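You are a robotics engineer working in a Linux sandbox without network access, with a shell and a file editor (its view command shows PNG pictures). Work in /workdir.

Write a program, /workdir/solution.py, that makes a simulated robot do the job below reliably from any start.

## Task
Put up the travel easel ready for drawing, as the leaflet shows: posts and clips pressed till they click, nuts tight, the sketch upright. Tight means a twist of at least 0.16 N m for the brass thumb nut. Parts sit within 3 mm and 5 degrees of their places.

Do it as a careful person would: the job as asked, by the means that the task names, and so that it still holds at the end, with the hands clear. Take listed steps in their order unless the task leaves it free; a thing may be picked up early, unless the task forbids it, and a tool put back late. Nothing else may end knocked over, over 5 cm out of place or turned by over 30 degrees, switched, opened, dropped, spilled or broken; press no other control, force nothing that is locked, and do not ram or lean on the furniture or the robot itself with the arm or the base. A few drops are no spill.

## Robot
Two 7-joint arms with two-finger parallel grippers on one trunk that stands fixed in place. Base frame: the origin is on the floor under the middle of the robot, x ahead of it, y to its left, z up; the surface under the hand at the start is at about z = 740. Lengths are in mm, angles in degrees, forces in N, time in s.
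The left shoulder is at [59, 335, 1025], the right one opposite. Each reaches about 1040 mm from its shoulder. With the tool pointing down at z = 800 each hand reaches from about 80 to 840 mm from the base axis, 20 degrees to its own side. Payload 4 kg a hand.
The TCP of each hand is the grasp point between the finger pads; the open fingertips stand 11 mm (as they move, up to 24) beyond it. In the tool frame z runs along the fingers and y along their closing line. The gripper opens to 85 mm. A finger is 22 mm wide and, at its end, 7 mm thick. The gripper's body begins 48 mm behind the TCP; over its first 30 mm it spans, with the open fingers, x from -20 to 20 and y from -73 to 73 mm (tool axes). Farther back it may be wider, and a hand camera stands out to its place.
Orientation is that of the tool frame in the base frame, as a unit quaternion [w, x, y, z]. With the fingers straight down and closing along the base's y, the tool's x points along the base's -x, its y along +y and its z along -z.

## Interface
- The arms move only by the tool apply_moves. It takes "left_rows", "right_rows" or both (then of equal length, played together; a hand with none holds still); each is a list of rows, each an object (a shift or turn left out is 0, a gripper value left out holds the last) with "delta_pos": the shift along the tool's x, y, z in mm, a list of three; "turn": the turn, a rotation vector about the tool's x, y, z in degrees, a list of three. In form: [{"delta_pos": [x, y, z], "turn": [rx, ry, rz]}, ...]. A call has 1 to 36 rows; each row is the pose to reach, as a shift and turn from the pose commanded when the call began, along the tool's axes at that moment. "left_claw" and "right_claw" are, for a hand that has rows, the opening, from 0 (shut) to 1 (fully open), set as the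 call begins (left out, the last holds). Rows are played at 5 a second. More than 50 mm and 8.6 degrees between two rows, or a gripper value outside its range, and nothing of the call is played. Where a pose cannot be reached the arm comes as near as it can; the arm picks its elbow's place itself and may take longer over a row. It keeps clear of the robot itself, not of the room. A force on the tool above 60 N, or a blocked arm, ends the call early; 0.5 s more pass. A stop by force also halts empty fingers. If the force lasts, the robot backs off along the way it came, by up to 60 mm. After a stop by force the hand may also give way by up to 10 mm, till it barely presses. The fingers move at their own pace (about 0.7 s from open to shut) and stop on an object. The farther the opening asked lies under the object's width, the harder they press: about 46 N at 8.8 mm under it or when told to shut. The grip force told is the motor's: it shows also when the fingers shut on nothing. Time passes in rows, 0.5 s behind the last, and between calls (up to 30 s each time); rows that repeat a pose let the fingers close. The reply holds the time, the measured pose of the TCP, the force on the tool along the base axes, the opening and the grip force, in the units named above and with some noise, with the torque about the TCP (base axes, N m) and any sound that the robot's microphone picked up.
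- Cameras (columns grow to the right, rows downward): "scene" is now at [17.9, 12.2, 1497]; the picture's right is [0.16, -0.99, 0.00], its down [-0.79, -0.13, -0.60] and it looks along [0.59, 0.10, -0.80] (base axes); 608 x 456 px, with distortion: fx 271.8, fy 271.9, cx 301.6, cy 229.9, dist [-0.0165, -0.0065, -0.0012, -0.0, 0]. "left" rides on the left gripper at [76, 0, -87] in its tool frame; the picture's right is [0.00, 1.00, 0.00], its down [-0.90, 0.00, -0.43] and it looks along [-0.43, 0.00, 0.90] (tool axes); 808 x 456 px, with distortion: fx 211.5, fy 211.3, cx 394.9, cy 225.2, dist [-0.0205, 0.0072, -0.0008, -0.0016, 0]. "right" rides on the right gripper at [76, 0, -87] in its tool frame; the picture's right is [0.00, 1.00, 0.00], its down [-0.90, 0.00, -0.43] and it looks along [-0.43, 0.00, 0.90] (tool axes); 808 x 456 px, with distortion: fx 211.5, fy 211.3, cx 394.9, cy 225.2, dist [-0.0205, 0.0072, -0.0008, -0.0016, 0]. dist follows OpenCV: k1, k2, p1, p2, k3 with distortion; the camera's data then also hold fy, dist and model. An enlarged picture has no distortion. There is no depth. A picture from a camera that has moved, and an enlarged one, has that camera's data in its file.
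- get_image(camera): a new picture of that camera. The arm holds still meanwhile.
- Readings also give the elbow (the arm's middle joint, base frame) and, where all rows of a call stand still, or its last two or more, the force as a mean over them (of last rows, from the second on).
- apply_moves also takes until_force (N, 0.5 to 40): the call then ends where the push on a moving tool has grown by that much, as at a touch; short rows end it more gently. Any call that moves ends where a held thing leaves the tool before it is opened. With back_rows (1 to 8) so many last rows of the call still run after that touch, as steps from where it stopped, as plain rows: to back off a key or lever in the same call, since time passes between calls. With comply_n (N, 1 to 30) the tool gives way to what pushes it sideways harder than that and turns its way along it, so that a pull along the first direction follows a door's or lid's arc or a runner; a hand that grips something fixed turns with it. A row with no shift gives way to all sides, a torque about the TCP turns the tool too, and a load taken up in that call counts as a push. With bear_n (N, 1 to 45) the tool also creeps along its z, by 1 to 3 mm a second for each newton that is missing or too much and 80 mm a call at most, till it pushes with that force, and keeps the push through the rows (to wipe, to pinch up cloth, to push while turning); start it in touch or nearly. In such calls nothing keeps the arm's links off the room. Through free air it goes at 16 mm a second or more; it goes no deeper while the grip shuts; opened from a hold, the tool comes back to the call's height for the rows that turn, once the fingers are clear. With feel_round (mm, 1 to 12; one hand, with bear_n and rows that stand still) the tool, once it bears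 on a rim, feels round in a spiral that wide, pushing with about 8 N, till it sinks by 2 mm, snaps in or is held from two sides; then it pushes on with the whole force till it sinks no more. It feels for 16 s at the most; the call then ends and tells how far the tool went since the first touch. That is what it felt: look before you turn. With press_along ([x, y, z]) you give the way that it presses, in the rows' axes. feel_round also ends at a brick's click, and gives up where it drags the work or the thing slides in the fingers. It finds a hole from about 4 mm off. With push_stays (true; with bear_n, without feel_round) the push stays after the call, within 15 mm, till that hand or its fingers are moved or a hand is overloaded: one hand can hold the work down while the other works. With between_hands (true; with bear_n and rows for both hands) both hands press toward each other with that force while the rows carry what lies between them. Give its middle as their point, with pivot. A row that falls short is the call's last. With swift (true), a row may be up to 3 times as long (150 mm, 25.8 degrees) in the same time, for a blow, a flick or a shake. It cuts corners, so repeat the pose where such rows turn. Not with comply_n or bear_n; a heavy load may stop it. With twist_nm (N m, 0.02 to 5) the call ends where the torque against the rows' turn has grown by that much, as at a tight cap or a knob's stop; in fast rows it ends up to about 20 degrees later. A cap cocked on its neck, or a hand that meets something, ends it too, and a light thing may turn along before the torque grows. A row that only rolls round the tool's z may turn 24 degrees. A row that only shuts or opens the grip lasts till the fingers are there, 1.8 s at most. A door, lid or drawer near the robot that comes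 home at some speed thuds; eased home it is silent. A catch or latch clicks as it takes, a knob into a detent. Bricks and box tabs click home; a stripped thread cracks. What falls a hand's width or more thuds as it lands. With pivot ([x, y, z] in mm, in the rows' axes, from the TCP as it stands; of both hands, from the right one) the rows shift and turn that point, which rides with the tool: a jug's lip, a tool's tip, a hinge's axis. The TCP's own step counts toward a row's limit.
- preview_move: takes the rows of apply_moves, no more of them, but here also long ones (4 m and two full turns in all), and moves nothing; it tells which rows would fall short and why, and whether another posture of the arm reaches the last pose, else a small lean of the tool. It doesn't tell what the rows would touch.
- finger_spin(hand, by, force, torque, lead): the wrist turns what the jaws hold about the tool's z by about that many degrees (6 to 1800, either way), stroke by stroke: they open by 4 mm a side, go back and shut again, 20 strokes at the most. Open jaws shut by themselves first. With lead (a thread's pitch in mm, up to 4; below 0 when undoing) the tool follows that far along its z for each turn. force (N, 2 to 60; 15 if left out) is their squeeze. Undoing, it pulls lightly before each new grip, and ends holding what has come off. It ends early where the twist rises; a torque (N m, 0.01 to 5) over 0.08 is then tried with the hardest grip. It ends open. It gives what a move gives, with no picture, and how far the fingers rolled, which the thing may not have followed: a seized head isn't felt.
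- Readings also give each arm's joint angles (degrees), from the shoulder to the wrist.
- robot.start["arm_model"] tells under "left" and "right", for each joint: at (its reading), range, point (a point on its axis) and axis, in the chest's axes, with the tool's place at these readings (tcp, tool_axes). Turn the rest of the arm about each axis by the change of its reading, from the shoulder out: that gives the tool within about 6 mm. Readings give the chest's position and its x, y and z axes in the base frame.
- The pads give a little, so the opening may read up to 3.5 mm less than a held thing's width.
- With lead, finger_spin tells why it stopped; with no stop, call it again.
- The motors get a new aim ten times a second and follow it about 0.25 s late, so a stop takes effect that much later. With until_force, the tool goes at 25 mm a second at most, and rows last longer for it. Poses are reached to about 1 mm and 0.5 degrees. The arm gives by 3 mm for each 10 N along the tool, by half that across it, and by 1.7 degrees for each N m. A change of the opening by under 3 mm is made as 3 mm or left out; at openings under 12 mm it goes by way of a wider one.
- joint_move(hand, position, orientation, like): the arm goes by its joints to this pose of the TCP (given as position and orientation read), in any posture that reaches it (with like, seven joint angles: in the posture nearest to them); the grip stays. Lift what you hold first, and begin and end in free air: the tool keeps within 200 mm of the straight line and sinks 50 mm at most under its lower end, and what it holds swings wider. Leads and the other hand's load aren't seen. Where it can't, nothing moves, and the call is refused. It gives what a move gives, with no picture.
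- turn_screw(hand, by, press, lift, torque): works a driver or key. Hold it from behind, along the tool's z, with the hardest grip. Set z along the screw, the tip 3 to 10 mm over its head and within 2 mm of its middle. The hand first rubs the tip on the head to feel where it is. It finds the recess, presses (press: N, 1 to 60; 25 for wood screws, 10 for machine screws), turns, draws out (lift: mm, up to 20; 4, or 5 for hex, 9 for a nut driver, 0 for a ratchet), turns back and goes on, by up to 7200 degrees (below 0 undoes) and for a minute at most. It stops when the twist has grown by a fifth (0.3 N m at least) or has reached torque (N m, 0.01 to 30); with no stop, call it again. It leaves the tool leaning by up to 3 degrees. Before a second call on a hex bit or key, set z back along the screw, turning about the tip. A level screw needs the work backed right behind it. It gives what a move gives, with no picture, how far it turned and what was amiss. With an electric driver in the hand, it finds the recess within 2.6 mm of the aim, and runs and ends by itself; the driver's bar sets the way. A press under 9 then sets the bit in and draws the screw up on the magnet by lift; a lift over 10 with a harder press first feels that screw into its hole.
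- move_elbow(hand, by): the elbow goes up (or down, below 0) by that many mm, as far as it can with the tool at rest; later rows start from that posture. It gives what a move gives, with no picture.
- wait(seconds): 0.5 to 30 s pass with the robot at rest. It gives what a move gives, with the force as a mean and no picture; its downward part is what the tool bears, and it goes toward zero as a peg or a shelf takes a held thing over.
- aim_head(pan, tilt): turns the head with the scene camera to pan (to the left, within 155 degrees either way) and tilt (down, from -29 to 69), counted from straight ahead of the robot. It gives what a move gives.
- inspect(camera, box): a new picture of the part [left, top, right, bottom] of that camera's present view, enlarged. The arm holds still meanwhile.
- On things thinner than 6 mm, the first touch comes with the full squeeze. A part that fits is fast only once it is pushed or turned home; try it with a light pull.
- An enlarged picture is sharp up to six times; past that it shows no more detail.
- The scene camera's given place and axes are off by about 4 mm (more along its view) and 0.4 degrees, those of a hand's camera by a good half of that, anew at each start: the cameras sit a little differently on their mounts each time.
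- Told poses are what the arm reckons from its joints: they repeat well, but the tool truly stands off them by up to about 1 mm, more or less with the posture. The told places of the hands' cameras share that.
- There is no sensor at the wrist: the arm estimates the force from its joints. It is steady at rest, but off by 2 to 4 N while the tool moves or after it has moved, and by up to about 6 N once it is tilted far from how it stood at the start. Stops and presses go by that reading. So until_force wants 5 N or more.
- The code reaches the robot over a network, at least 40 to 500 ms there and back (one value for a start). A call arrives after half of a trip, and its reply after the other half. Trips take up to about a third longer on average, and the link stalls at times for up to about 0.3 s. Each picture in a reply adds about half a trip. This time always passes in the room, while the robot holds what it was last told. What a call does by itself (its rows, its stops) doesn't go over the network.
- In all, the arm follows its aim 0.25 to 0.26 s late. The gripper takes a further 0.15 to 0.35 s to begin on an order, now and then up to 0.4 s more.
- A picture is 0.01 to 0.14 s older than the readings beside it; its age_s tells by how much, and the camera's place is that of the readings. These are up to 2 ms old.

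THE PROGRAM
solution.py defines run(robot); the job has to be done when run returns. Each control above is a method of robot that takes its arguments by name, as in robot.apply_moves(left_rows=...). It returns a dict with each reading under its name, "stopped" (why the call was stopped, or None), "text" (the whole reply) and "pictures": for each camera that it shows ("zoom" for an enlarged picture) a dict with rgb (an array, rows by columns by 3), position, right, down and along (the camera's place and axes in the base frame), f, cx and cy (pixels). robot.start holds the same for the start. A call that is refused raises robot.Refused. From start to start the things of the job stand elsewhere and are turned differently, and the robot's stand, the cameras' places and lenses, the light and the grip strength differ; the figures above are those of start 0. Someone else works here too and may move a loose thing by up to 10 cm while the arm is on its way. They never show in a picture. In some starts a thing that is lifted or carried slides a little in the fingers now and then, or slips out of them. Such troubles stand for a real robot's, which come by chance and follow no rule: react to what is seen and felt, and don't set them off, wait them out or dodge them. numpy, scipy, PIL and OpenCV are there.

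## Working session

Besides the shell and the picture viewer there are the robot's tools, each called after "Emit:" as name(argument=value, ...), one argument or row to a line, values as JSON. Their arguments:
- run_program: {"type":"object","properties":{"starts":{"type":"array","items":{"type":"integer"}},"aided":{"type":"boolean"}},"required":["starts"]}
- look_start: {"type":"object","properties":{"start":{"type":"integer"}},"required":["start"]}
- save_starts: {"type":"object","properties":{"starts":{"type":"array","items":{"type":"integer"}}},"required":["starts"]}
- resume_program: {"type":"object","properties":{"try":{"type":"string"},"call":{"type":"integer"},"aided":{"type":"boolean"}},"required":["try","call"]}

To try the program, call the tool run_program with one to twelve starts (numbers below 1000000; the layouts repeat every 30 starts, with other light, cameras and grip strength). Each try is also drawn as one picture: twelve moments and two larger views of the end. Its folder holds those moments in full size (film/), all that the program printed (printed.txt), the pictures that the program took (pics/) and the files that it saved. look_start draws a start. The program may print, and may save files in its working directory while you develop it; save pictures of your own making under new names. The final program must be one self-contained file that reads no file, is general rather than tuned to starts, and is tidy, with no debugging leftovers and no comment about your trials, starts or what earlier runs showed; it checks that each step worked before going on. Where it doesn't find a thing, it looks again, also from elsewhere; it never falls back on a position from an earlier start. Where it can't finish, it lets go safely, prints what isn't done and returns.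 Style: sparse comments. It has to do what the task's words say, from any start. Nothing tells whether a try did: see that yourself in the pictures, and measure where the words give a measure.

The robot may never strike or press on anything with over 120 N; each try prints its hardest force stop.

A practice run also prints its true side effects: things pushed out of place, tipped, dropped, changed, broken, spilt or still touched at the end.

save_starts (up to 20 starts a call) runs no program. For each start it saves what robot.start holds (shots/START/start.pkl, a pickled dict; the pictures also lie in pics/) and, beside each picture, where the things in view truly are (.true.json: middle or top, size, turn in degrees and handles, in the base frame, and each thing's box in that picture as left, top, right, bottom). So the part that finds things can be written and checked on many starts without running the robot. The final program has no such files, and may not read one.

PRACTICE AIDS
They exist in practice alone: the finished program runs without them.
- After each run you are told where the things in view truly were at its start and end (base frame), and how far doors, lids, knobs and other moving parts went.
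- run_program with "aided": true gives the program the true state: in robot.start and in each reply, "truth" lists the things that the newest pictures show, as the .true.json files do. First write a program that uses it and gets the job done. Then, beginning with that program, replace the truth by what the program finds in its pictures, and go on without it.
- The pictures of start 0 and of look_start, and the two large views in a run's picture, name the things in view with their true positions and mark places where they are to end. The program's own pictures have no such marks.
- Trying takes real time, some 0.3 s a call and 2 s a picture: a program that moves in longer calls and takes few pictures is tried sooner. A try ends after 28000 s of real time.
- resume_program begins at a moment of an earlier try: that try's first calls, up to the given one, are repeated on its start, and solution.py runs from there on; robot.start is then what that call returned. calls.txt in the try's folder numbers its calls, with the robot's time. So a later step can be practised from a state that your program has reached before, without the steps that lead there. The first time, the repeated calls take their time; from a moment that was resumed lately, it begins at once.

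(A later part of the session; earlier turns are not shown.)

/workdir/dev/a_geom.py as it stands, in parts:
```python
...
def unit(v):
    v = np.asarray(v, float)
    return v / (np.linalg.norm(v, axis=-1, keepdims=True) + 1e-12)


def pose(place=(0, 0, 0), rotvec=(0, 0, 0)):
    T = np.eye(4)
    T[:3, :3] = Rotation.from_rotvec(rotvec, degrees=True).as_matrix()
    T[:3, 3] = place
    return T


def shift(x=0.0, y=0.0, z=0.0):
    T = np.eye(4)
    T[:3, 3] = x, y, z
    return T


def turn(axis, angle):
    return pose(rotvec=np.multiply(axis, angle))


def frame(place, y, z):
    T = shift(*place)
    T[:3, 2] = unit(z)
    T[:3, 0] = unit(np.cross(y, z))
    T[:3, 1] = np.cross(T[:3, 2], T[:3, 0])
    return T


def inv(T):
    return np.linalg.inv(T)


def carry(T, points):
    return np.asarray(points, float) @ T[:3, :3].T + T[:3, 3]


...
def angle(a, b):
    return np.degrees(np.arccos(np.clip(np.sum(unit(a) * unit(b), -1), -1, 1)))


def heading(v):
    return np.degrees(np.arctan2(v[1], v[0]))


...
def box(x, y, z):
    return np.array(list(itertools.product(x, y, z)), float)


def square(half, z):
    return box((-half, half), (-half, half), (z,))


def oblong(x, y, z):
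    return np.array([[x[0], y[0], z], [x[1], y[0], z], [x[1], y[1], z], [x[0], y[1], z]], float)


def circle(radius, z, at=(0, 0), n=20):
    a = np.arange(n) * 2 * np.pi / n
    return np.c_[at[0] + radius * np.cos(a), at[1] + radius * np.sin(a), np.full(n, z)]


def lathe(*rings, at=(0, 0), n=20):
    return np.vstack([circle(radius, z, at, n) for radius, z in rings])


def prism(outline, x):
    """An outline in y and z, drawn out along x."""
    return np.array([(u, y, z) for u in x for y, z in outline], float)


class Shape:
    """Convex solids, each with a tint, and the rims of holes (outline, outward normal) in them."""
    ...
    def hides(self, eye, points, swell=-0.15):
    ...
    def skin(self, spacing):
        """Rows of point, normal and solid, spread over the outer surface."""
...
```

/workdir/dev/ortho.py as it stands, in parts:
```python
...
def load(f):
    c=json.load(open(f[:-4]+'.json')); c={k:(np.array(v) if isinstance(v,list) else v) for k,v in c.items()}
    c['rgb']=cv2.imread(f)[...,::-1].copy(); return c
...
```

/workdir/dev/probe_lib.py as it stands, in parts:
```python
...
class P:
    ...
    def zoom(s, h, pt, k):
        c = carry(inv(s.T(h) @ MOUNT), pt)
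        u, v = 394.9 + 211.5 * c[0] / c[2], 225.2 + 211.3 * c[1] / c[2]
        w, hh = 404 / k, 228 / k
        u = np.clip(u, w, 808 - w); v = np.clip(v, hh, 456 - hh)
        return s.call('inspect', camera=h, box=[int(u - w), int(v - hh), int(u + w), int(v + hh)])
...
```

View /tmp/a.png

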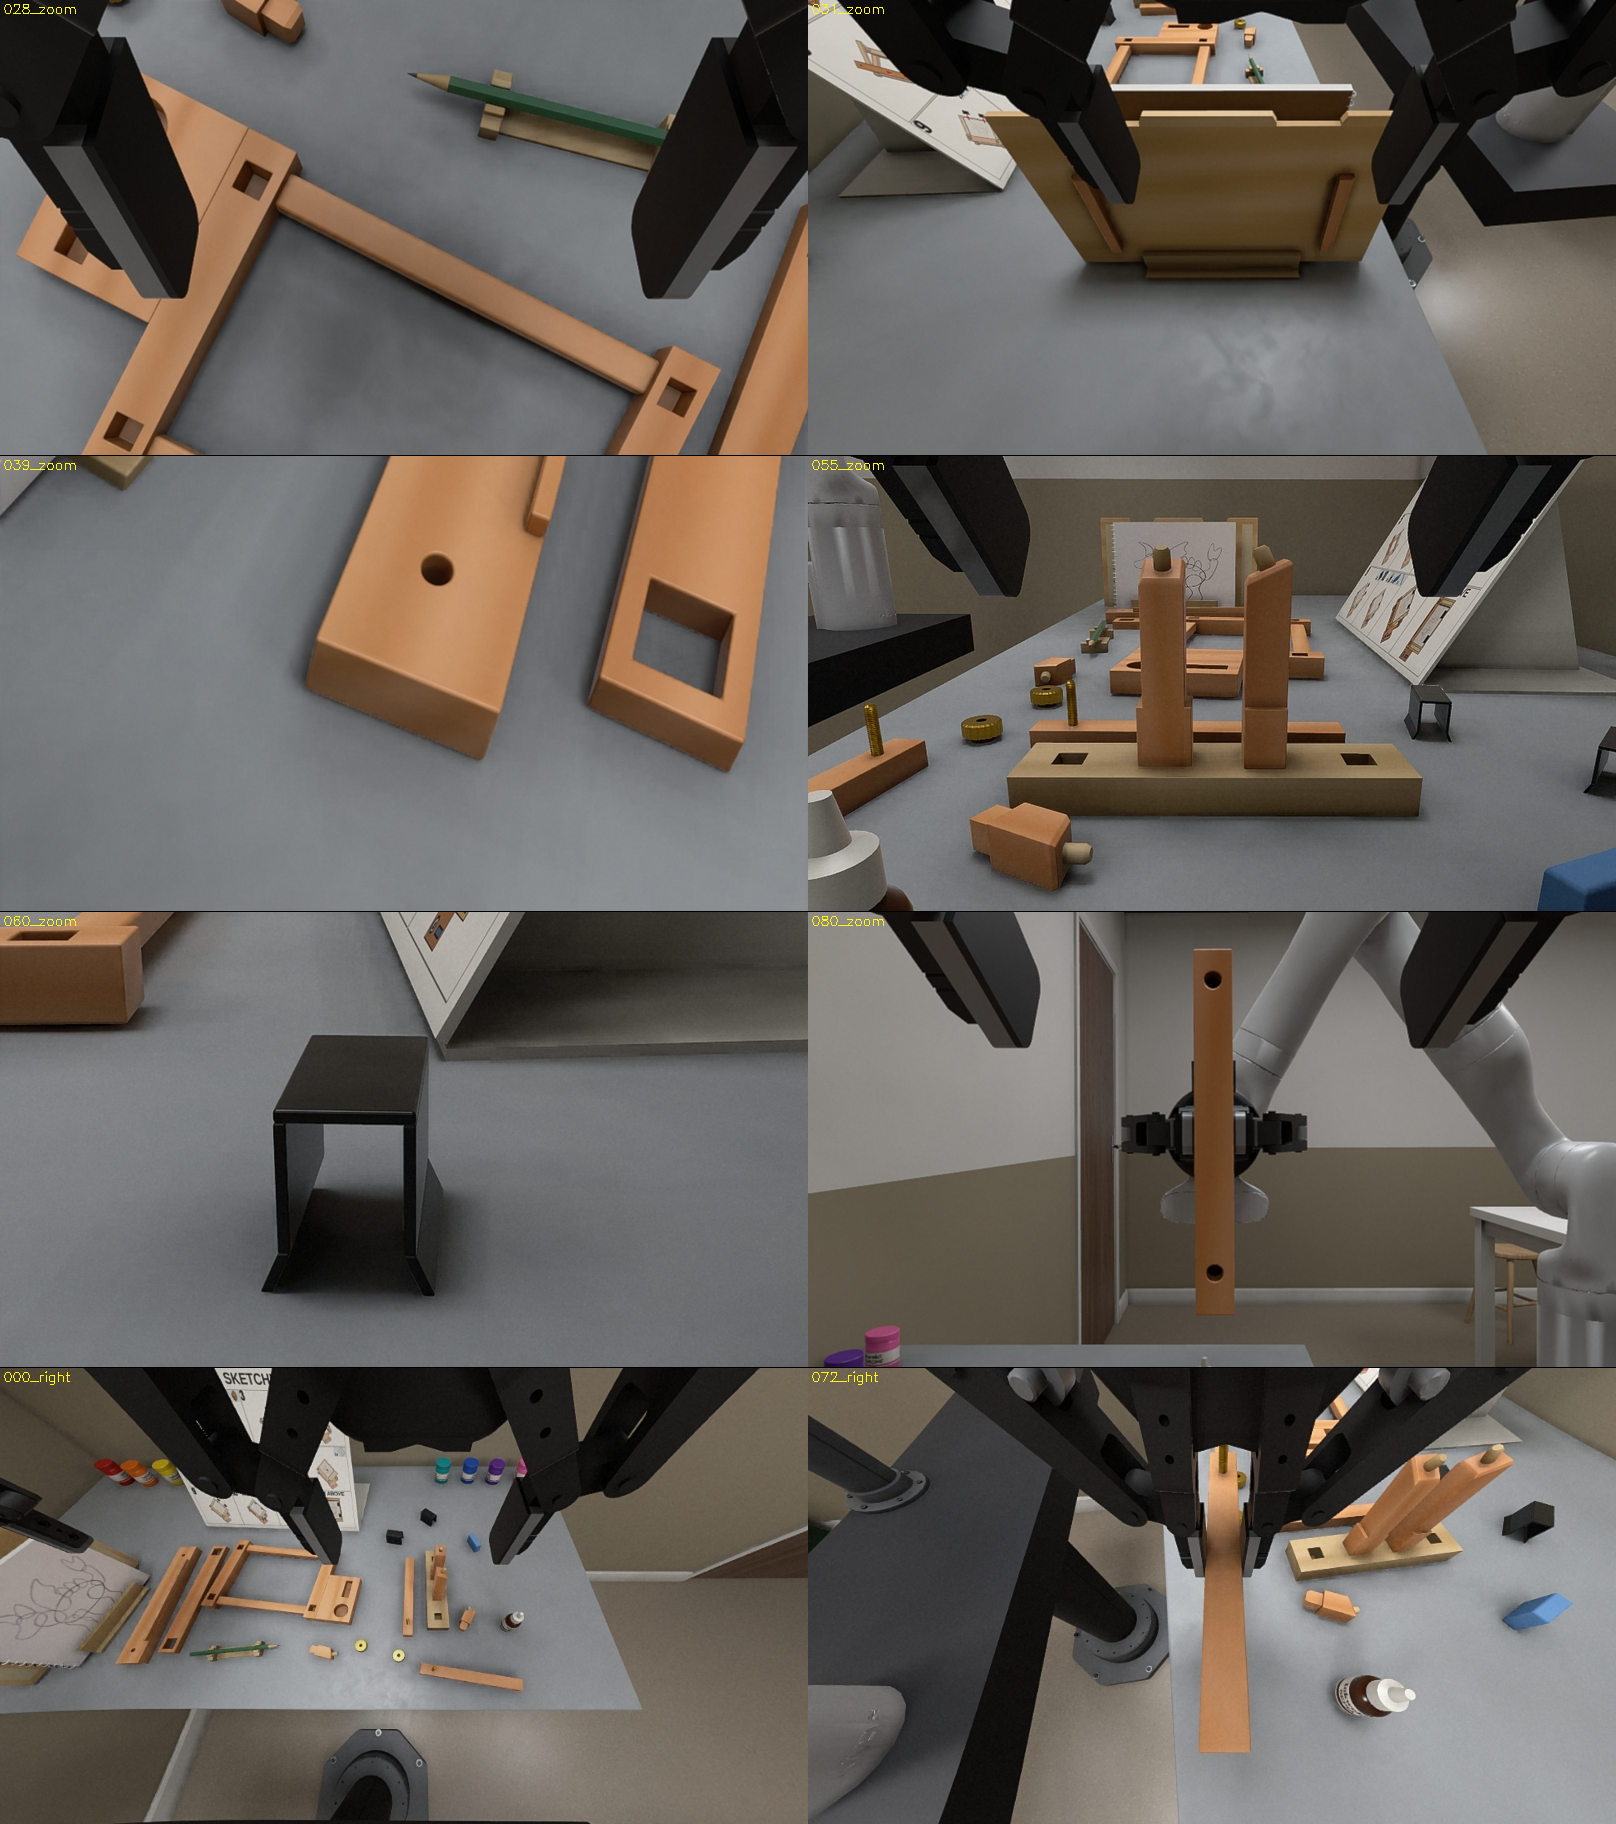

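View /tmp/b.png

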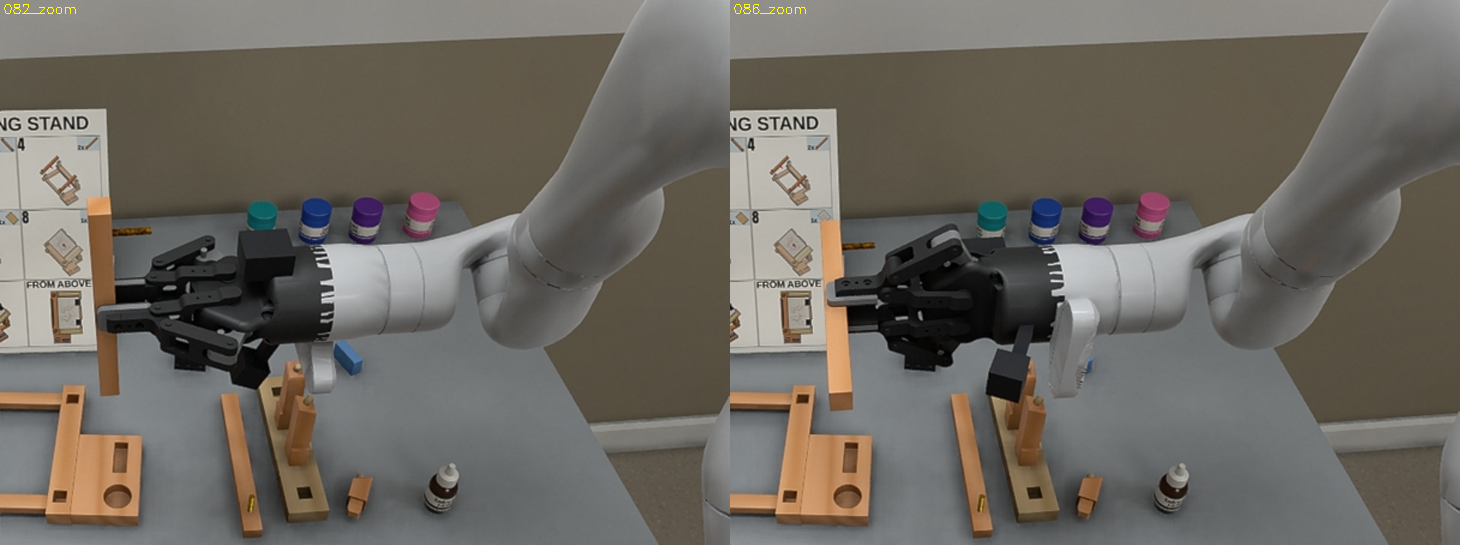

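```bash
cd /workdir/dev; cat > c_vision.py <<'EOF'


# ---------------------------------------------------------------- seeing

def ramp(x, low, high):
    return np.clip((x - low) / (high - low), 0, 1)


class View:
    """An enlarged picture, with its camera's pose and the colour of the table top in it."""

    def __init__(self, picture, place, grey):
        self.place, self.f = place, picture['f']
        self.centre = np.array([picture['cx'], picture['cy']])
        self.size = np.array(picture['rgb'].shape[1::-1])
        self.image = cv2.GaussianBlur(picture['rgb'].astype(np.float32), (0, 0), 0.8) / np.float32(grey)
        self.blockers = []

    def project(self, points):
        c = (points - self.place[:3, 3]) @ self.place[:3, :3]
        depth = np.maximum(c[..., 2], 1)
        return self.centre + self.f * c[..., :2] / depth[..., None], depth

    def inside(self, uv, rim=3):
        return ((uv > rim) & (uv < self.size - 1 - rim)).all(-1)

    def rays(self, uv):
        return np.c_[(uv - self.centre) / self.f, np.ones(len(uv))] @ self.place[:3, :3].T

    @staticmethod
    def read(image, uv):
        flat = np.float32(uv).reshape(-1, 2)
        grid = np.resize(flat, (len(flat) // 1000 + 1, 1000, 2))
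        values = cv2.remap(image, grid, None, cv2.INTER_LINEAR, borderMode=cv2.BORDER_REPLICATE)
        return values.reshape(-1, *image.shape[2:])[:len(flat)].reshape(*uv.shape[:-1], *image.shape[2:])

    @functools.cached_property
    def tints(self):
        """For each tint, how much every pixel looks like it."""
        r, g, b = np.moveaxis(np.log(self.image + 0.04), 2, 0)
        red, yellow = r - g, g - b
        light = self.image.mean(2)
        warm = ramp(red + yellow, 0.15, 0.3) * ramp(light, 0.1, 0.2)
        ruddy = ramp(red - 0.68 * yellow, -0.04, 0.04)
        plain = ramp(np.abs(red) + np.abs(yellow), 0.3, 0.18)
        return {
            'wood': warm * ruddy,
            'pale': warm * (1 - ruddy) * ramp(yellow, 0.95, 0.7),
            'brass': ramp(yellow - 1.3 * np.abs(red), 0.2, 0.4) * ramp(yellow, 0.45, 0.65),
            'blue': ramp(-red - yellow, 0.25, 0.45) * ramp(-yellow, 0.05, 0.15),
            'green': ramp(-red, 0.15, 0.3) * ramp(yellow, -0.05, 0.05),
            'black': ramp(self.image.max(2), 0.55, 0.42),
            'white': plain * ramp(light, 1.1, 1.3),
        }

    def seen(self, points, things):
        """Which points lie in the picture and behind none of the things (shape, pose, swell)."""
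        free = self.inside(self.project(points)[0])
        eye = self.place[:3, 3]
        rays = unit(points - eye)
        for shape, T, swell in [*things, *self.blockers]:
            to = carry(T, shape.middle) - eye
            near = free & (to @ to - (rays @ to) ** 2 < (shape.radius + 5) ** 2)
            if near.any():
                back = inv(T)
                free[near] = ~shape.hides(carry(back, eye), carry(back, points[near]), swell)
        return free


def visible_edges(view, shape, T, others):
    """Edge points that the view shows: rows of shape.edges, and which of them are outline."""
    rows = shape.edges
    to_eye = unit(carry(inv(T), view.place[:3, 3]) - rows[:, :3])
    first, second = (to_eye * rows[:, 6:9]).sum(1), (to_eye * rows[:, 9:12]).sum(1)
    rim = rows[:, 12] < 0
    outline = ~rim & (first * second < 0)
    crease = ~rim & (np.minimum(first, second) > 0.12) & ((rows[:, 6:9] * rows[:, 9:12]).sum(1) < 0.5)
    keep = np.flatnonzero(outline | crease | rim & (first > 0.15))
    keep = keep[view.inside(view.project(carry(T, rows[keep, :3]))[0])]
    keep = keep[::len(keep) // 700 + 1]
    keep = keep[view.seen(carry(T, rows[keep, :3]), [(shape, T, -0.15), *others])]
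    inward = np.where((first < second)[:, None], -rows[:, 6:9], -rows[:, 9:12])
    return rows[keep], outline[keep], inward[keep]


def find_edges(view, shape, T, others, reach):
    """Looks across each visible edge for its trace in the picture, up to reach mm away.

    Gives the points, the planes through the camera in which they are seen, and their weights.
    """
    rows, outline, inward = visible_edges(view, shape, T, others)
    if len(rows) < 4:
        return np.zeros((0, 3)), np.zeros((0, 4)), np.zeros(0), np.zeros(0)
    points = carry(T, rows[:, :3])
    uv, depth = view.project(points)
    along = unit(view.project(points + rows[:, 3:6] @ T[:3, :3].T)[0] - uv)
    across = along[:, ::-1] * [1, -1]
    across[((view.project(points + inward @ T[:3, :3].T)[0] - uv) * across).sum(1) > 0] *= -1
    span = np.clip(reach * view.f / depth, 2.5, 45)
    k = np.arange(-int(span.max()) - 3, int(span.max()) + 4)
    line = uv[:, None] + k[:, None] * across[:, None]
    colour = sum(view.read(view.image, line + side * along[:, None]) for side in (-1.5, 0, 1.5)) / 3
    change = np.gradient(colour, axis=1)
    light = change.mean(2, keepdims=True)
    contrast = np.sqrt(light[..., 0] ** 2 + 2.5 * ((change - light) ** 2).sum(2))
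    strength = contrast / (colour.mean(2) + 0.35)
    own = np.zeros_like(contrast)
    for solid in np.unique(rows[outline, 12]).astype(int):
        if shape.tints[solid]:
            mine = outline & (rows[:, 12] == solid)
            own[mine] = view.read(view.tints[shape.tints[solid]], line[mine])
    leaving = np.clip(np.roll(own, 3, 1) - np.roll(own, -3, 1), 0, 1)
    peak = (contrast >= np.roll(contrast, 1, 1)) & (contrast > np.roll(contrast, -1, 1))
    peak &= (strength > 0.012) & (np.abs(k) <= span[:, None])
    merit = peak * np.sqrt(np.minimum(strength, 0.08)) * (1 + 2.5 * leaving) * np.exp(-(k / span[:, None]) ** 2)
    n, best = np.arange(len(rows)), merit.argmax(1).clip(1, len(k) - 2)
    before, at, after = (contrast[n, best + d] for d in (-1, 0, 1))
    offset = k[best] + np.clip(0.5 * (before - after) / np.minimum(before - 2 * at + after, -1e-9), -0.5, 0.5)
    trace = uv + offset[:, None] * across
    normal = unit(np.cross(view.rays(trace), view.rays(trace + along)))
    weight = (merit.max(1) > 0) * np.where(outline | (rows[:, 12] < 0), 1.0, 0.35)
    return rows[:, :3], np.c_[normal, -normal @ view.place[:3, 3]], weight, depth / view.f


class Fit:
    """A pose fitted to edges: support is the share of them that was found where it should be."""

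    def __init__(self, shape, T, views, others=(), give=(5, 5, 5, 5, 5, 5), axes=None, reach=3.0):
        """give: how far the pose may shift along and turn about the axes (a pose; else the room's)."""
        axes = shift(*carry(T, shape.middle)) if axes is None else axes
        others = [(s, at, 0.6) for s, at in others]
        start, change = T, np.zeros(6)
        self.support, self.count = 0.0, 0
        for search in (reach, reach * 0.7, reach * 0.4, min(reach * 0.3, 1.0), 0.6):
            found = [find_edges(view, shape, T, others, search) for view in views]
            points, planes, weight, pixel = (np.concatenate(column) for column in zip(*found))
            if np.count_nonzero(weight) < 8:
                break
            normals = planes[:, :3] @ axes[:3, :3]
            for _ in range(5):
                placed = carry(T, points)
                miss = (placed * planes[:, :3]).sum(1) + planes[:, 3]
                scale = np.hypot(search * 0.3, pixel * 0.7)
                trust = weight / (1 + (miss / scale) ** 2) ** 2 / (0.25 ** 2 + pixel ** 2)
                J = np.c_[normals, np.radians(np.cross(carry(inv(axes), placed), normals))]
                prior = np.diag(1 / np.square(give))
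                change -= np.linalg.solve(J.T * trust @ J + prior, J.T @ (trust * miss) + prior @ change)
                T = axes @ pose(change[:3], change[3:]) @ inv(axes) @ start
            close = (weight > 0) & (np.abs(miss) < np.hypot(0.3, pixel))
            counts = np.where(weight == 0.35, 0.35, 1)
            self.support, self.count = (close * counts).sum() / counts.sum(), int(close.sum())
        self.pose, self.change = T, change
        self.tint = tint_match(shape, T, views, others)
        self.score = self.support * self.tint


def tint_match(shape, T, views, others):
    """The share of the shape's visible surface that has its tint."""
    rows, hits = shape.skin(max(2.0, round(shape.radius / 25))), []
    points = carry(T, rows[:, :3])
    for view in views:
        facing = np.flatnonzero((unit(view.place[:3, 3] - points) * (rows[:, 3:6] @ T[:3, :3].T)).sum(1) > 0.3)
        facing = facing[::len(facing) // 400 + 1]
        facing = facing[view.seen(points[facing], [(shape, T, -0.15), *others])]
        for solid in np.unique(rows[facing, 6]).astype(int):
            if shape.tints[solid]:
                uv = view.project(points[facing[rows[facing, 6] == solid]])[0]
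                hits.append(view.read(view.tints[shape.tints[solid]], uv))
    return float(np.concatenate(hits).mean()) if hits else 0.0
EOF
cat > b_models.py <<'EOF'


# ---------------------------------------------------------------- the parts
# The easel's frame lies on the table between the four sockets: x to the right, y to the back.

SLOPE = 25.0
DECK = 22.0
POST_X, POST_Y = 115.0, 68.0
SHORT_RISE = 29.6
TALL_RISE = SHORT_RISE + 2 * POST_Y * np.tan(np.radians(SLOPE))
COLLAR = 28.0
RAMP = shift(z=DECK + (SHORT_RISE + TALL_RISE) / 2) @ turn(X, SLOPE)
STUD_Y, ARM_THICK, LEDGE_THICK = -67.5, 14.0, 19.0
FACE = RAMP @ shift(0, STUD_Y + 20, ARM_THICK)
NOTCH_X, NOTCH_Y = 64.0, 150.0


def post_shape(rise, collar):
    top = shift(z=rise) @ turn(X, SLOPE)
    lean = np.tan(np.radians(SLOPE))
    neck = [(x, y, rise + y * lean - 2.2) for x in (-10, 10) for y in (-10, 10)]
    crown = carry(top, box((-8, 8), (-8.8, 8.8), (0,)))
    solids = [(np.vstack([square(10, 0), neck, crown]), 'wood'),
              (np.vstack([square(7, 0), square(7, -13.3), square(5, -16)]), 'wood'),
              (carry(top, lathe((4, 0), (4, 7.5), (2.5, 9.5), n=16)), 'pale')]
    if collar:
        solids.append((box((-13, 13), (-10, 10), (0, COLLAR)), 'wood'))
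    return Shape(solids, step=0.8)


def base_shape():
    solids = [(box((x - 13, x + 13), (-90, 90), (0, DECK)), 'wood') for x in (-POST_X, POST_X)]
    solids += [(box((-102, 102), (y - 9, y + 9), (0, 14)), 'wood') for y in (-73, 73)]
    solids.append((box((128, 200), (-90, 16), (0, DECK)), 'wood'))
    rims = [oblong((x - 7.3, x + 7.3), (y - 7.3, y + 7.3), DECK)
            for x in (-POST_X, POST_X) for y in (-POST_Y, POST_Y)]
    rims += [oblong((169.4, 184.6), (-35.6, 5.6), DECK), circle(15.3, DECK, (177, -66))]
    return Shape(solids, [(rim, Z) for rim in rims], step=1.5)


def rail_shape():
    rims = [(oblong((x - 10.7, x + 10.7), (-10.7, 10.7), z), side * Z)
            for x in (-POST_X, POST_X) for z, side in ((0, -1), (12, 1))]
    return Shape([(box((-133, 133), (-17, 17), (0, 12)), 'wood')], rims)


def arm_shape():
    solids = [(box((-10, 10), (-91, 97), (0, ARM_THICK)), 'wood'),
              (lathe((3, ARM_THICK), (3, 43.2), (2.3, 44), at=(0, STUD_Y), n=12), 'brass')]
    return Shape(solids, [(circle(4.6, 0, (0, y)), -Z) for y in (-75, 75)])


def ledge_shape():
    solids = [(box((-140, 140), (-22, 20), (0, LEDGE_THICK)), 'wood'),
              (box((-97.5, 97.5), (-22, -18), (LEDGE_THICK, 25)), 'wood')]
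    return Shape(solids, [(circle(3.8, z, (x, 0)), side * Z)
                          for x in (-POST_X, POST_X) for z, side in ((0, -1), (LEDGE_THICK, 1))])


def board_shape():
    solids = [(box((-140, 140), (0, NOTCH_Y), (0, 6)), 'pale')]
    for low, high in (((-140, -84), (-140, -88)), ((-44, 44), (-41, 41)), ((84, 140), (88, 140))):
        solids.append((np.vstack([box(low, (NOTCH_Y,), (0, 6)), box(high, (157,), (0, 6))]), 'pale'))
    solids += [(box((x - 4, x + 4), (20, 110), (-8, 0)), 'wood') for x in (-100, 100)]
    return Shape(solids, step=2.0)


def clip_shape():
    solids = [(box((-18, 18), (0, 1.5), (-9.2, 9.2)), 'black')]
    for side in (-1, 1):
        wall = [(0, 7.7), (0, 9.2), (-20, 7.7), (-20, 9.2)]
        flare = [(-20, 7.7), (-20, 9.2), (-26, 9.9), (-26, 11.4)]
        solids += [(prism(np.multiply(part, (1, side)), (-18, 18)), 'black') for part in (wall, flare)]
    return Shape(solids, step=0.8)


def pencil_shape():
    along = turn(Y, 90) @ turn(Z, 30)
    return Shape([(carry(along, lathe((4, -86), (4, 68), n=6)), 'green'),
                  (carry(along, lathe((3.5, 68), (1, 82), n=12)), 'pale'),
                  (carry(along, lathe((1, 82), (0.3, 86), n=6)), None)])


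def holder_shape():
    rims = [(oblong((x - 7.6, x + 7.6), (-7.6, 7.6), 20), Z) for x in (-72, -24, 24, 72)]
    return Shape([(box((-96, 96), (-20, 20), (0, 20)), 'pale')], rims, step=1.5)


SHAPES = {
    'base': base_shape(),
    'tall post': post_shape(TALL_RISE, True),
    'short post': post_shape(SHORT_RISE, False),
    'rail': rail_shape(),
    'arm': arm_shape(),
    'ledge': ledge_shape(),
    'nut': Shape([(lathe((11, 0), (11.8, 1), (11.8, 12), (11, 13)), 'brass')],
                 [(circle(3.2, 0), -Z), (circle(3.2, 13), Z)], step=0.8),
    'board': board_shape(),
    'pad': Shape([(box((-105, 105), (0, 148), (0, 9)), 'white')], step=2.0),
    'clip': clip_shape(),
    'bottle': Shape([(lathe((13, 0), (14.5, 2), (14.5, 38), (12, 43), (8, 45)), None),
                     (lathe((10, 45), (10, 58), (5, 60)), 'white'),
                     (lathe((5, 60), (3, 72), n=12), 'white')], step=1.0),
    'eraser': Shape([(box((-7, 7), (-20, 20), (0, 26)), 'blue')], step=0.8),
    'pencil': pencil_shape(),
    'holder': holder_shape(),
}


def fingertip(width):
    """How far the fingertips stand beyond the TCP at this opening."""
    return np.sqrt(57.13 ** 2 - (width / 2 - 4.93) ** 2) - 32.3


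def pads_shape(width):
    tip = fingertip(width)
    outline = [(x * side, z) for x, z in ((11, tip - 34), (11, tip - 3), (8, tip)) for side in (-1, 1)]
    return Shape([([(x, side * (width / 2 + y), z) for x, z in outline for y in (0, 7)], 'black')
                  for side in (-1, 1)], step=0.5)
EOF
cat > tools.py <<'EOF'
import sys, os, json, pickle, glob
D=os.path.dirname(os.path.abspath(__file__))
for f in ('a_geom.py','b_models.py','c_vision.py'):
    exec(compile(open(os.path.join(D,f)).read(),f,'exec'))
np.set_printoptions(precision=2,suppress=True,linewidth=160)
def loadpic(f):
    c=json.load(open(f[:-4]+'.json')); c={k:(np.array(v) if isinstance(v,list) else v) for k,v in c.items()}
    c['rgb']=cv2.imread(f)[...,::-1].copy(); return c
def mkview(f,corr=np.eye(4),grey=(118,121,124)):
    c=loadpic(f); v=View(c,frame(c['position'],c['down'],c['along'])@corr,grey); v.rgb=c['rgb']; return v
def overlay(view,items,scale=1,crop=True,rot=False,gain=1.3,pad=25):
    im=np.clip(view.image*120*gain,0,255).astype('u1')[...,::-1].copy() if not hasattr(view,'rgb') else np.clip(view.rgb[...,::-1]*gain,0,255).astype('u1')
    im=cv2.resize(im,None,fx=scale,fy=scale,interpolation=cv2.INTER_CUBIC); U=[]
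    for k,(sh,T) in enumerate(items):
        rows,outl,_=visible_edges(view,sh,T,[(s,t,0) for j,(s,t) in enumerate(items) if j!=k])
        uv=(view.project(carry(T,rows[:,:3]))[0]+0.5)*scale-0.5; U.append(uv)
        for p,o in zip(uv,outl): cv2.circle(im,tuple((p*16).astype(int)),12,(0,255,0) if o else (255,0,255),-1,cv2.LINE_AA,4)
    U=np.vstack(U) if U else []
    if crop and len(U):
        a=np.maximum(U.min(0)-pad,0).astype(int); b=(U.max(0)+pad).astype(int); im=im[a[1]:b[1],a[0]:b[0]]
    return np.ascontiguousarray(im[::-1,::-1]) if rot else im
def tile(ims,W=1600,out='/tmp/a.png'):
    rows=[[]]; w=0
    for i in ims:
        i=i[:,:W]
        if w+i.shape[1]>W: rows.append([]); w=0
        rows[-1].append(i); w+=i.shape[1]+3
    R=[]
    for r in rows:
        if not r: continue
        H=max(i.shape[0] for i in r); m=np.hstack([np.pad(i,((0,H-i.shape[0]+3),(0,3),(0,0))) for i in r])[:,:W]
        R.append(np.pad(m,((0,0),(0,W-m.shape[1]),(0,0))))
    cv2.imwrite(out,np.vstack(R))
def show(T): return f"{np.round(T[:3,3],2)} yaw {heading(T[:3,0]):.2f} tilt {angle(T[:3,2],Z):.2f}"
EOF
cat > m1.py <<'EOF'
from tools import *
import time
from scipy.optimize import least_squares
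L=pickle.load(open('../runs/008_start0/log.pkl','rb'))
tools=[]; last=None
for n,k,r,p in L:
    if 'left_position' in r: last=r
    if p and k['camera']!='scene':
        h=k['camera']; w,x,y,z=last[h+'_orientation']; tools.append(pose(last[h+'_position'],Rotation.from_quat([x,y,z,w]).as_rotvec(degrees=True)))
F=sorted(glob.glob('../runs/008_start0/pics/*zoom.png'))[:5]
E0=pose((603,119,740),Z*-97)@shift(-36)
V=[mkview(f) for f in F]; rel=[]
for v in V:
    v.blockers=[(pads_shape(85),v.place@inv(frame((75.6, 0, -86), (-0.9027, 0, -0.4303), (-0.4303, 0, 0.9027))),5)]
    t=time.time(); f=Fit(SHAPES['base'],E0,[v],reach=6); f=Fit(SHAPES['base'],f.pose,[v],reach=1.5); print(show(f.pose),round(f.support,2),round(f.tint,2),f.count,round(time.time()-t,2)); rel.append(inv(v.place)@f.pose); v.fit=f
MOUNT = frame((75.6, 0, -86), (-0.9027, 0, -0.4303), (-0.4303, 0, 0.9027))
pts=box((-115,115),(-68,68),(22,))
for name,cams in (('cam',[v.place for v in V]),('tcp',[T@MOUNT for T in tools[:5]])):
    def res(x):
        C=pose(x[:3],x[3:6]); E=E0@pose(x[6:9],x[9:])
        return np.concatenate([(carry(c@C@r,pts)-carry(E,pts)).ravel() for c,r in zip(cams,rel)]+[x[:3]*0.05,x[8:9]])
    s=least_squares(res,np.zeros(12)); print(name,s.x,np.sqrt((s.fun**2).mean())); print(s.fun[:60].reshape(5,4,3).mean(1))
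tile([overlay(v,[(SHAPES['base'],v.fit.pose)],1.6) for v in V[:4]])
EOF
python3 m1.py
```

```text
[609.67 150.98 740.48] yaw -97.09 tilt 0.11 0.76 0.94 420 0.17
[609.97 154.03 739.94] yaw -96.81 tilt 0.24 0.74 0.93 385 0.06
[606.49 156.37 739.68] yaw -96.84 tilt 0.15 0.75 0.96 491 0.06
[604.27 151.96 739.52] yaw -96.80 tilt 0.37 0.73 0.98 485 0.06
[604.3  155.13 739.49] yaw -96.82 tilt 0.21 0.71 0.93 433 0.06
cam [ 2.13 -0.74 -0.68  0.24  0.05 -0.11  1.32 -0.13  0.25  0.03 -0.08  0.24] 0.24823870699065675
[[ 0.46 -0.07  0.32]
 [-0.3  -0.09 -0.21]
 [-0.01 -0.16  0.11]
 [-0.12  0.18 -0.08]
 [-0.03  0.15 -0.08]]
tcp [ 2.24 -0.58 -0.61  0.24  0.05 -0.34  0.27 -0.15  0.26 -0.   -0.05  0.41] 0.2429934618983795
[[ 0.43 -0.15  0.01]
 [-0.4   0.03  0.02]
 [ 0.15  0.06 -0.06]
 [-0.21  0.22  0.09]
 [ 0.03 -0.16  0.01]]
```

View /tmp/a.png

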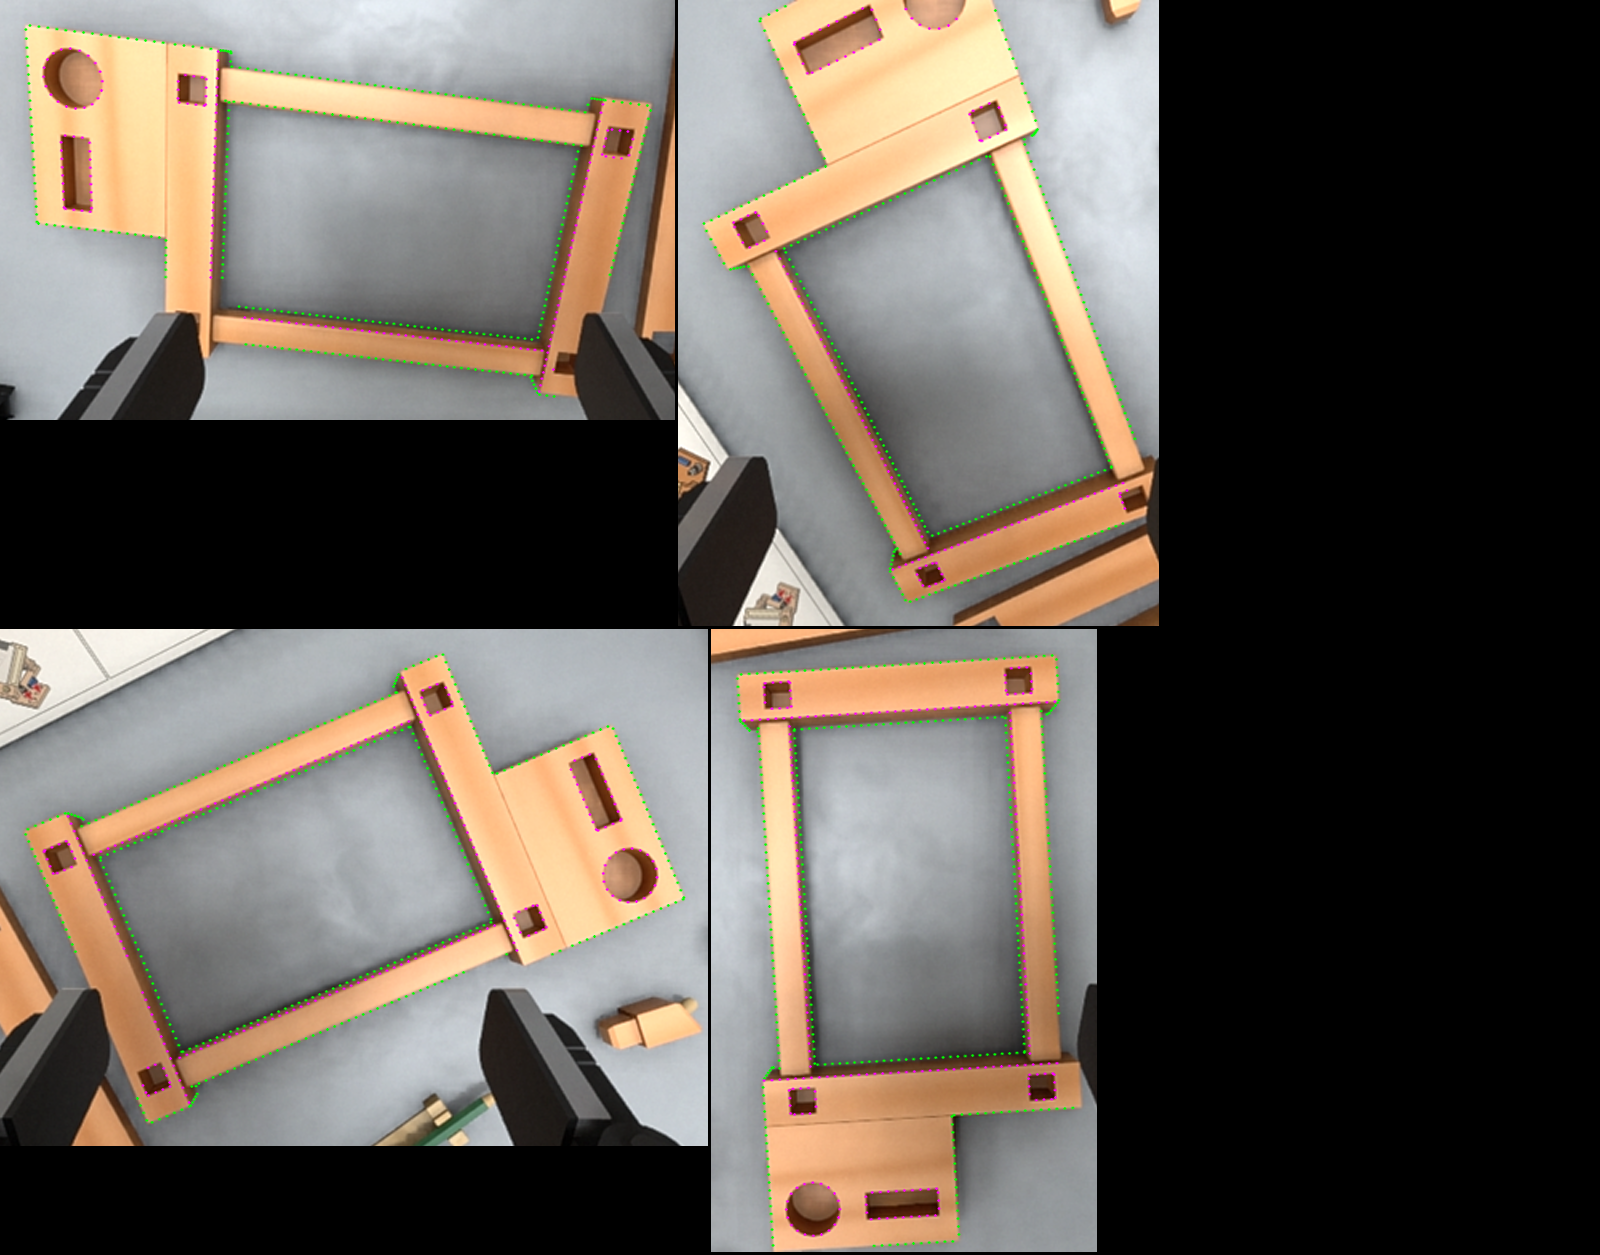

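```bash
cd /workdir/dev; cat > metro.py <<'EOF'
from tools import *
from scipy.spatial import cKDTree
def metro(build, p0, cases, give=(3,3,3,1,1,1), sig=3.0, reaches=(4,3,2,1.5,1,0.7,0.7), name='', pre=5):
    """cases: list of (view, pose); returns params and per-view poses"""
    keys=list(p0); p=np.array([p0[k] for k in keys],float); start=p.copy()
    sh=build(**p0)
    poses=[Fit(sh,T,[v],give=give,reach=pre).pose for v,T in cases]; ch=np.zeros((len(cases),6))
    for reach in reaches:
        sh=build(**dict(zip(keys,p))); E=sh.edges
        def feat(E): return np.c_[E[:,:3],30*(E[:,6:9]+E[:,9:12]),50*E[:,12]]
        disp=[]
        for i in range(len(p)):
            q=p.copy(); q[i]+=0.1; E2=build(**dict(zip(keys,q))).edges
            j=cKDTree(feat(E2)).query(feat(E))[1]; d=E2[j,:3]-E[:,:3]; d-=(d*E2[j,3:6]).sum(1)[:,None]*E2[j,3:6]
            d[np.linalg.norm(d,axis=1)>0.6]=0; disp.append(d/0.1)
        disp=np.array(disp); tree=cKDTree(E[:,:3])
        n=len(p)+6*len(cases); H=np.zeros((n,n)); g=np.zeros(n)
        for c,((v,_),T) in enumerate(zip(cases,poses)):
            pts,pl,w,px=find_edges(v,sh,T,[],reach); idx=tree.query(pts)[1]
            P=carry(T,pts); miss=(P*pl[:,:3]).sum(1)+pl[:,3]; mid=carry(T,sh.middle)
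            J=np.zeros((len(P),n)); J[:,:len(p)]=np.einsum('pnk,nk->np',disp[:,idx],pl[:,:3]@T[:3,:3])
            a=len(p)+6*c; J[:,a:a+3]=pl[:,:3]; J[:,a+3:a+6]=np.radians(np.cross(P-mid,pl[:,:3]))
            tr=w/(1+(miss/(0.5*reach))**2)**2/(0.1**2+px**2)
            H+=J.T*tr@J; g+=J.T@(tr*miss); pr=1/np.square(give); H[a:a+6,a:a+6]+=np.diag(pr); g[a:a+6]+=pr*ch[c]
        H[:len(p),:len(p)]+=np.eye(len(p))/sig**2; g[:len(p)]+=(p-start)/sig**2
        d=-np.linalg.solve(H,g); p+=d[:len(p)]
        for c in range(len(cases)):
            x=d[len(p)+6*c:][:6]; ch[c]+=x; m=shift(*carry(poses[c],sh.middle)); poses[c]=m@pose(x[:3],x[3:])@inv(m)@poses[c]
    sd=np.sqrt(np.diag(np.linalg.inv(H)))[:len(p)]
    print(name,' '.join(f'{k}={a:.2f}({s:.2f})' for k,a,s in zip(keys,p,sd)))
    sh=build(**dict(zip(keys,p)))
    for (v,_),T in zip(cases,poses):
        f=Fit(sh,T,[v],give=give,reach=1); print('    ',show(T),round(f.support,2),round(f.tint,2))
    return sh,poses
CL=pose((2.2,-0.65,-0.65),(0.24,0.05,-0.15))
def V6(n,left=False): return mkview(f'../runs/006_start0/pics/{n:03d}_zoom.png',CL if left else np.eye(4))
def V8(n,left=False): return mkview(f'../runs/008_start0/pics/{n:03d}_zoom.png',CL if left else np.eye(4))
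E0=pose((603,119,740),Z*-96.85)@shift(-36)
EOF
cat > m2.py <<'EOF'
from metro import *
ims=[]
def run(build,p0,cases,name,sc=1,nshow=9,**k):
    sh,ps=metro(build,p0,cases,name=name,**k)
    for (v,_),T in list(zip(cases,ps))[:nshow]: ims.append(overlay(v,[(sh,T)],sc,rot=True,gain=1.2,pad=12))
def base(z0,by,bw,b0,b1,ty,sx,sy,sw,sl,wx,wy,wr,so,py):
    solids = [(box((x - 13, x + 13), (-90, 90), (z0, DECK)), 'wood') for x in (-POST_X, POST_X)]
    solids += [(box((-102, 102), (y - bw, y + bw), (b0, b1)), 'wood') for y in (-by, by)]
    solids.append((box((128, 200), (-90, ty), (z0, DECK)), 'wood'))
    rims = [oblong((x - so, x + so), (y - so, y + so), DECK) for x in (-POST_X, POST_X) for y in (-py, py)]
    rims += [oblong((sx-sw,sx+sw), (sy-sl,sy+sl), DECK), circle(wr, DECK, (wx, wy))]
    return Shape(solids, [(rim, Z) for rim in rims], step=1.5)
run(base,dict(z0=2,by=72,bw=9,b0=4,b1=16,ty=16,sx=177,sy=-15,sw=7.6,sl=20.6,wx=177,wy=-66,wr=15.3,so=7.3,py=68),[(V8(n,1),E0) for n in (28,7,11,17,22,26)]+[(V6(107,1),E0),(V8(55),E0)],'base',nshow=1)
def post(rise,neck,cx,cy,pr,pl,pc,te,tl,py,col=0):
    top = shift(z=rise) @ turn(X, SLOPE); lean = np.tan(np.radians(SLOPE))
    nk = [(x, y, rise + y * lean - neck) for x in (-10, 10) for y in (-10, 10)]
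    solids = [(np.vstack([square(10, 0), nk, carry(top, box((-cx, cx), (-cy, cy), (0,)))]), 'wood'),
              (np.vstack([square(te, 0), square(te, -tl+2.7), square(te-2, -tl)]), 'wood'),
              (carry(top, lathe((pr, 0), (pr, pl-pc), (pr-pc, pl), n=16,at=(0,py))), 'pale')]
    if col: solids.append((box((-13, 13), (-10, 10), (0, col)), 'wood'))
    return Shape(solids, step=0.5)
S1=pose((437,12,750),Z*-102)@shift(-11)@frame((0,0,0),-Y,X); S2=pose((507,-276,750),Z*-28)@shift(-11)@frame((0,0,0),-Y,X)
run(post,dict(rise=29.6,neck=2.2,cx=8,cy=8.8,pr=4,pl=9.5,pc=1.5,te=7,tl=16,py=0),[(V6(7),S1),(V6(14),S1),(V6(20),S2),(V8(55),S2)],'short',reaches=(1.5,1,0.7,0.5,0.5),nshow=3)
def tall(rise,col,neck,cx,cy,pl): return post(rise,neck,cx,cy,4,pl,1.5,7,16,0,col)
T1=pose((556,-215,760)); T1=pose((556,-215,760),Z*0); T2=pose((604,-215,760),Z*-90)
for T in (T1,T2):
    best=max((Fit(SHAPES['tall post'],T@turn(Z,a),[V6(44)],reach=4).support,a) for a in (0,90,180,270)); print(best)
T1=T1@turn(Z,0)
run(tall,dict(rise=93,col=28,neck=2.2,cx=8,cy=8.8,pl=9.5),[(v,T) for v in (V8(55),V6(38),V6(44)) for T in (T1,T2)],'tall',reaches=(2,1,0.7,0.5,0.5),nshow=4,sc=1.3)
def clip(hl,ow,th,top,wl,fl,fo):
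    solids = [(box((-hl, hl), (0, top), (-ow, ow)), 'black')]
    for side in (-1, 1):
        wall = [(0, ow-th), (0, ow), (-wl, ow-th), (-wl, ow)]; flare = [(-wl, ow-th), (-wl, ow), (-fl, fo-th), (-fl, fo)]
        solids += [(prism(np.multiply(part, (1, side)), (-hl, hl)), 'black') for part in (wall, flare)]
    return Shape(solids, step=0.5)
v=V6(68); c=np.array([[808-345,455-146],[808-583,455-178],[808-572,455-258],[808-315,455-224]]); r=v.rays(c); 
for z in (765,770): P=v.place[:3,3]+r*((z-v.place[2,3])/r[:,2])[:,None]; print(z,P.mean(0),np.linalg.norm(P-np.roll(P,1,0),axis=1),heading(P[1]-P[0]))
C=pose((*P.mean(0)[:2],768),Z*heading(P[1]-P[0]))@turn(X,90)
run(clip,dict(hl=19,ow=9.2,th=1.5,top=1.5,wl=22,fl=28,fo=11.5),[(V6(68),C),(V8(60),C),(V6(75),C),(V6(80),C)],'clip',reaches=(3,2,1,0.7,0.5,0.5),nshow=2)
tile(ims)
EOF
python3 m2.py
```

```text
base z0=3.03(0.14) by=72.16(0.09) bw=8.69(0.04) b0=6.92(0.42) b1=16.96(0.39) ty=15.88(0.08) sx=177.04(0.10) sy=-15.06(0.13) sw=7.71(0.09) sl=20.67(0.12) wx=176.95(0.15) wy=-66.05(0.13) wr=15.36(0.09) so=7.36(0.04) py=68.02(0.07)
     [607.04 153.18 740.52] yaw -96.69 tilt 0.14 0.87 0.78
     [606.89 153.74 740.61] yaw -96.69 tilt 0.12 0.94 0.98
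     [606.77 153.47 740.04] yaw -96.65 tilt 0.13 0.87 0.99
     [607.04 153.27 740.56] yaw -96.68 tilt 0.04 0.83 0.97
     [607.07 153.45 740.37] yaw -96.64 tilt 0.04 0.84 0.99
     [607.1  153.48 740.35] yaw -96.66 tilt 0.02 0.78 0.85
     [606.96 153.65 740.62] yaw -96.67 tilt 0.07 0.89 0.9
     [609.25 155.26 738.49] yaw -96.81 tilt 0.03 0.56 0.97
short rise=30.01(0.05) neck=2.56(0.12) cx=8.72(0.08) cy=9.53(0.08) pr=4.04(0.02) pl=10.49(0.07) pc=1.75(0.09) te=7.03(0.01) tl=16.33(0.04) py=0.08(0.05)
     [439.99  22.24 748.5 ] yaw -107.91 tilt 90.90 1.0 0.97
     [440.78  22.2  748.27] yaw -175.98 tilt 90.18 1.0 0.97
     [ 497.35 -271.18  747.63] yaw -25.69 tilt 90.92 1.0 0.96
     [ 497.39 -267.21  747.28] yaw -86.72 tilt 90.28 0.96 0.96
(np.float64(0.9893522626441881), 0)
(np.float64(0.9516639060382474), 0)
tall rise=93.70(0.33) col=29.52(0.24) neck=2.23(0.11) cx=7.91(0.48) cy=9.59(0.09) pl=9.97(0.13)
     [ 558.26 -214.34  758.73] yaw 0.62 tilt 0.29 0.85 0.85
     [ 606.66 -213.76  758.73] yaw -89.93 tilt 0.37 0.81 0.84
     [ 559.21 -213.66  755.99] yaw 0.26 tilt 0.52 0.96 0.8
     [ 607.93 -213.73  755.88] yaw -89.78 tilt 0.92 0.92 0.83
     [ 559.03 -214.25  756.34] yaw -0.11 tilt 0.55 1.0 0.9
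     [ 608.48 -213.04  755.89] yaw -89.39 tilt 0.30 0.99 0.94
765 [ 726.2  -117.84  765.  ] [18.99 39.6  18.37 40.06] -101.00620333005592
770 [ 720.92 -117.53  770.  ] [18.3  38.17 17.7  38.61] -101.00620333005598
clip hl=19.28(0.12) ow=9.36(0.06) th=1.96(0.06) top=1.54(0.07) wl=21.17(0.27) fl=25.34(0.21) fo=11.46(0.09)
     [ 718.82 -117.34  769.61] yaw -101.27 tilt 94.69 0.97 0.91
     [ 721.03 -134.46  769.7 ] yaw -98.84 tilt 91.12 0.33 0.38
     [ 724.11 -119.72  770.7 ] yaw -104.21 tilt 89.49 0.61 0.91
     [ 724.73 -119.72  771.92] yaw -101.29 tilt 89.28 0.9 0.94
```

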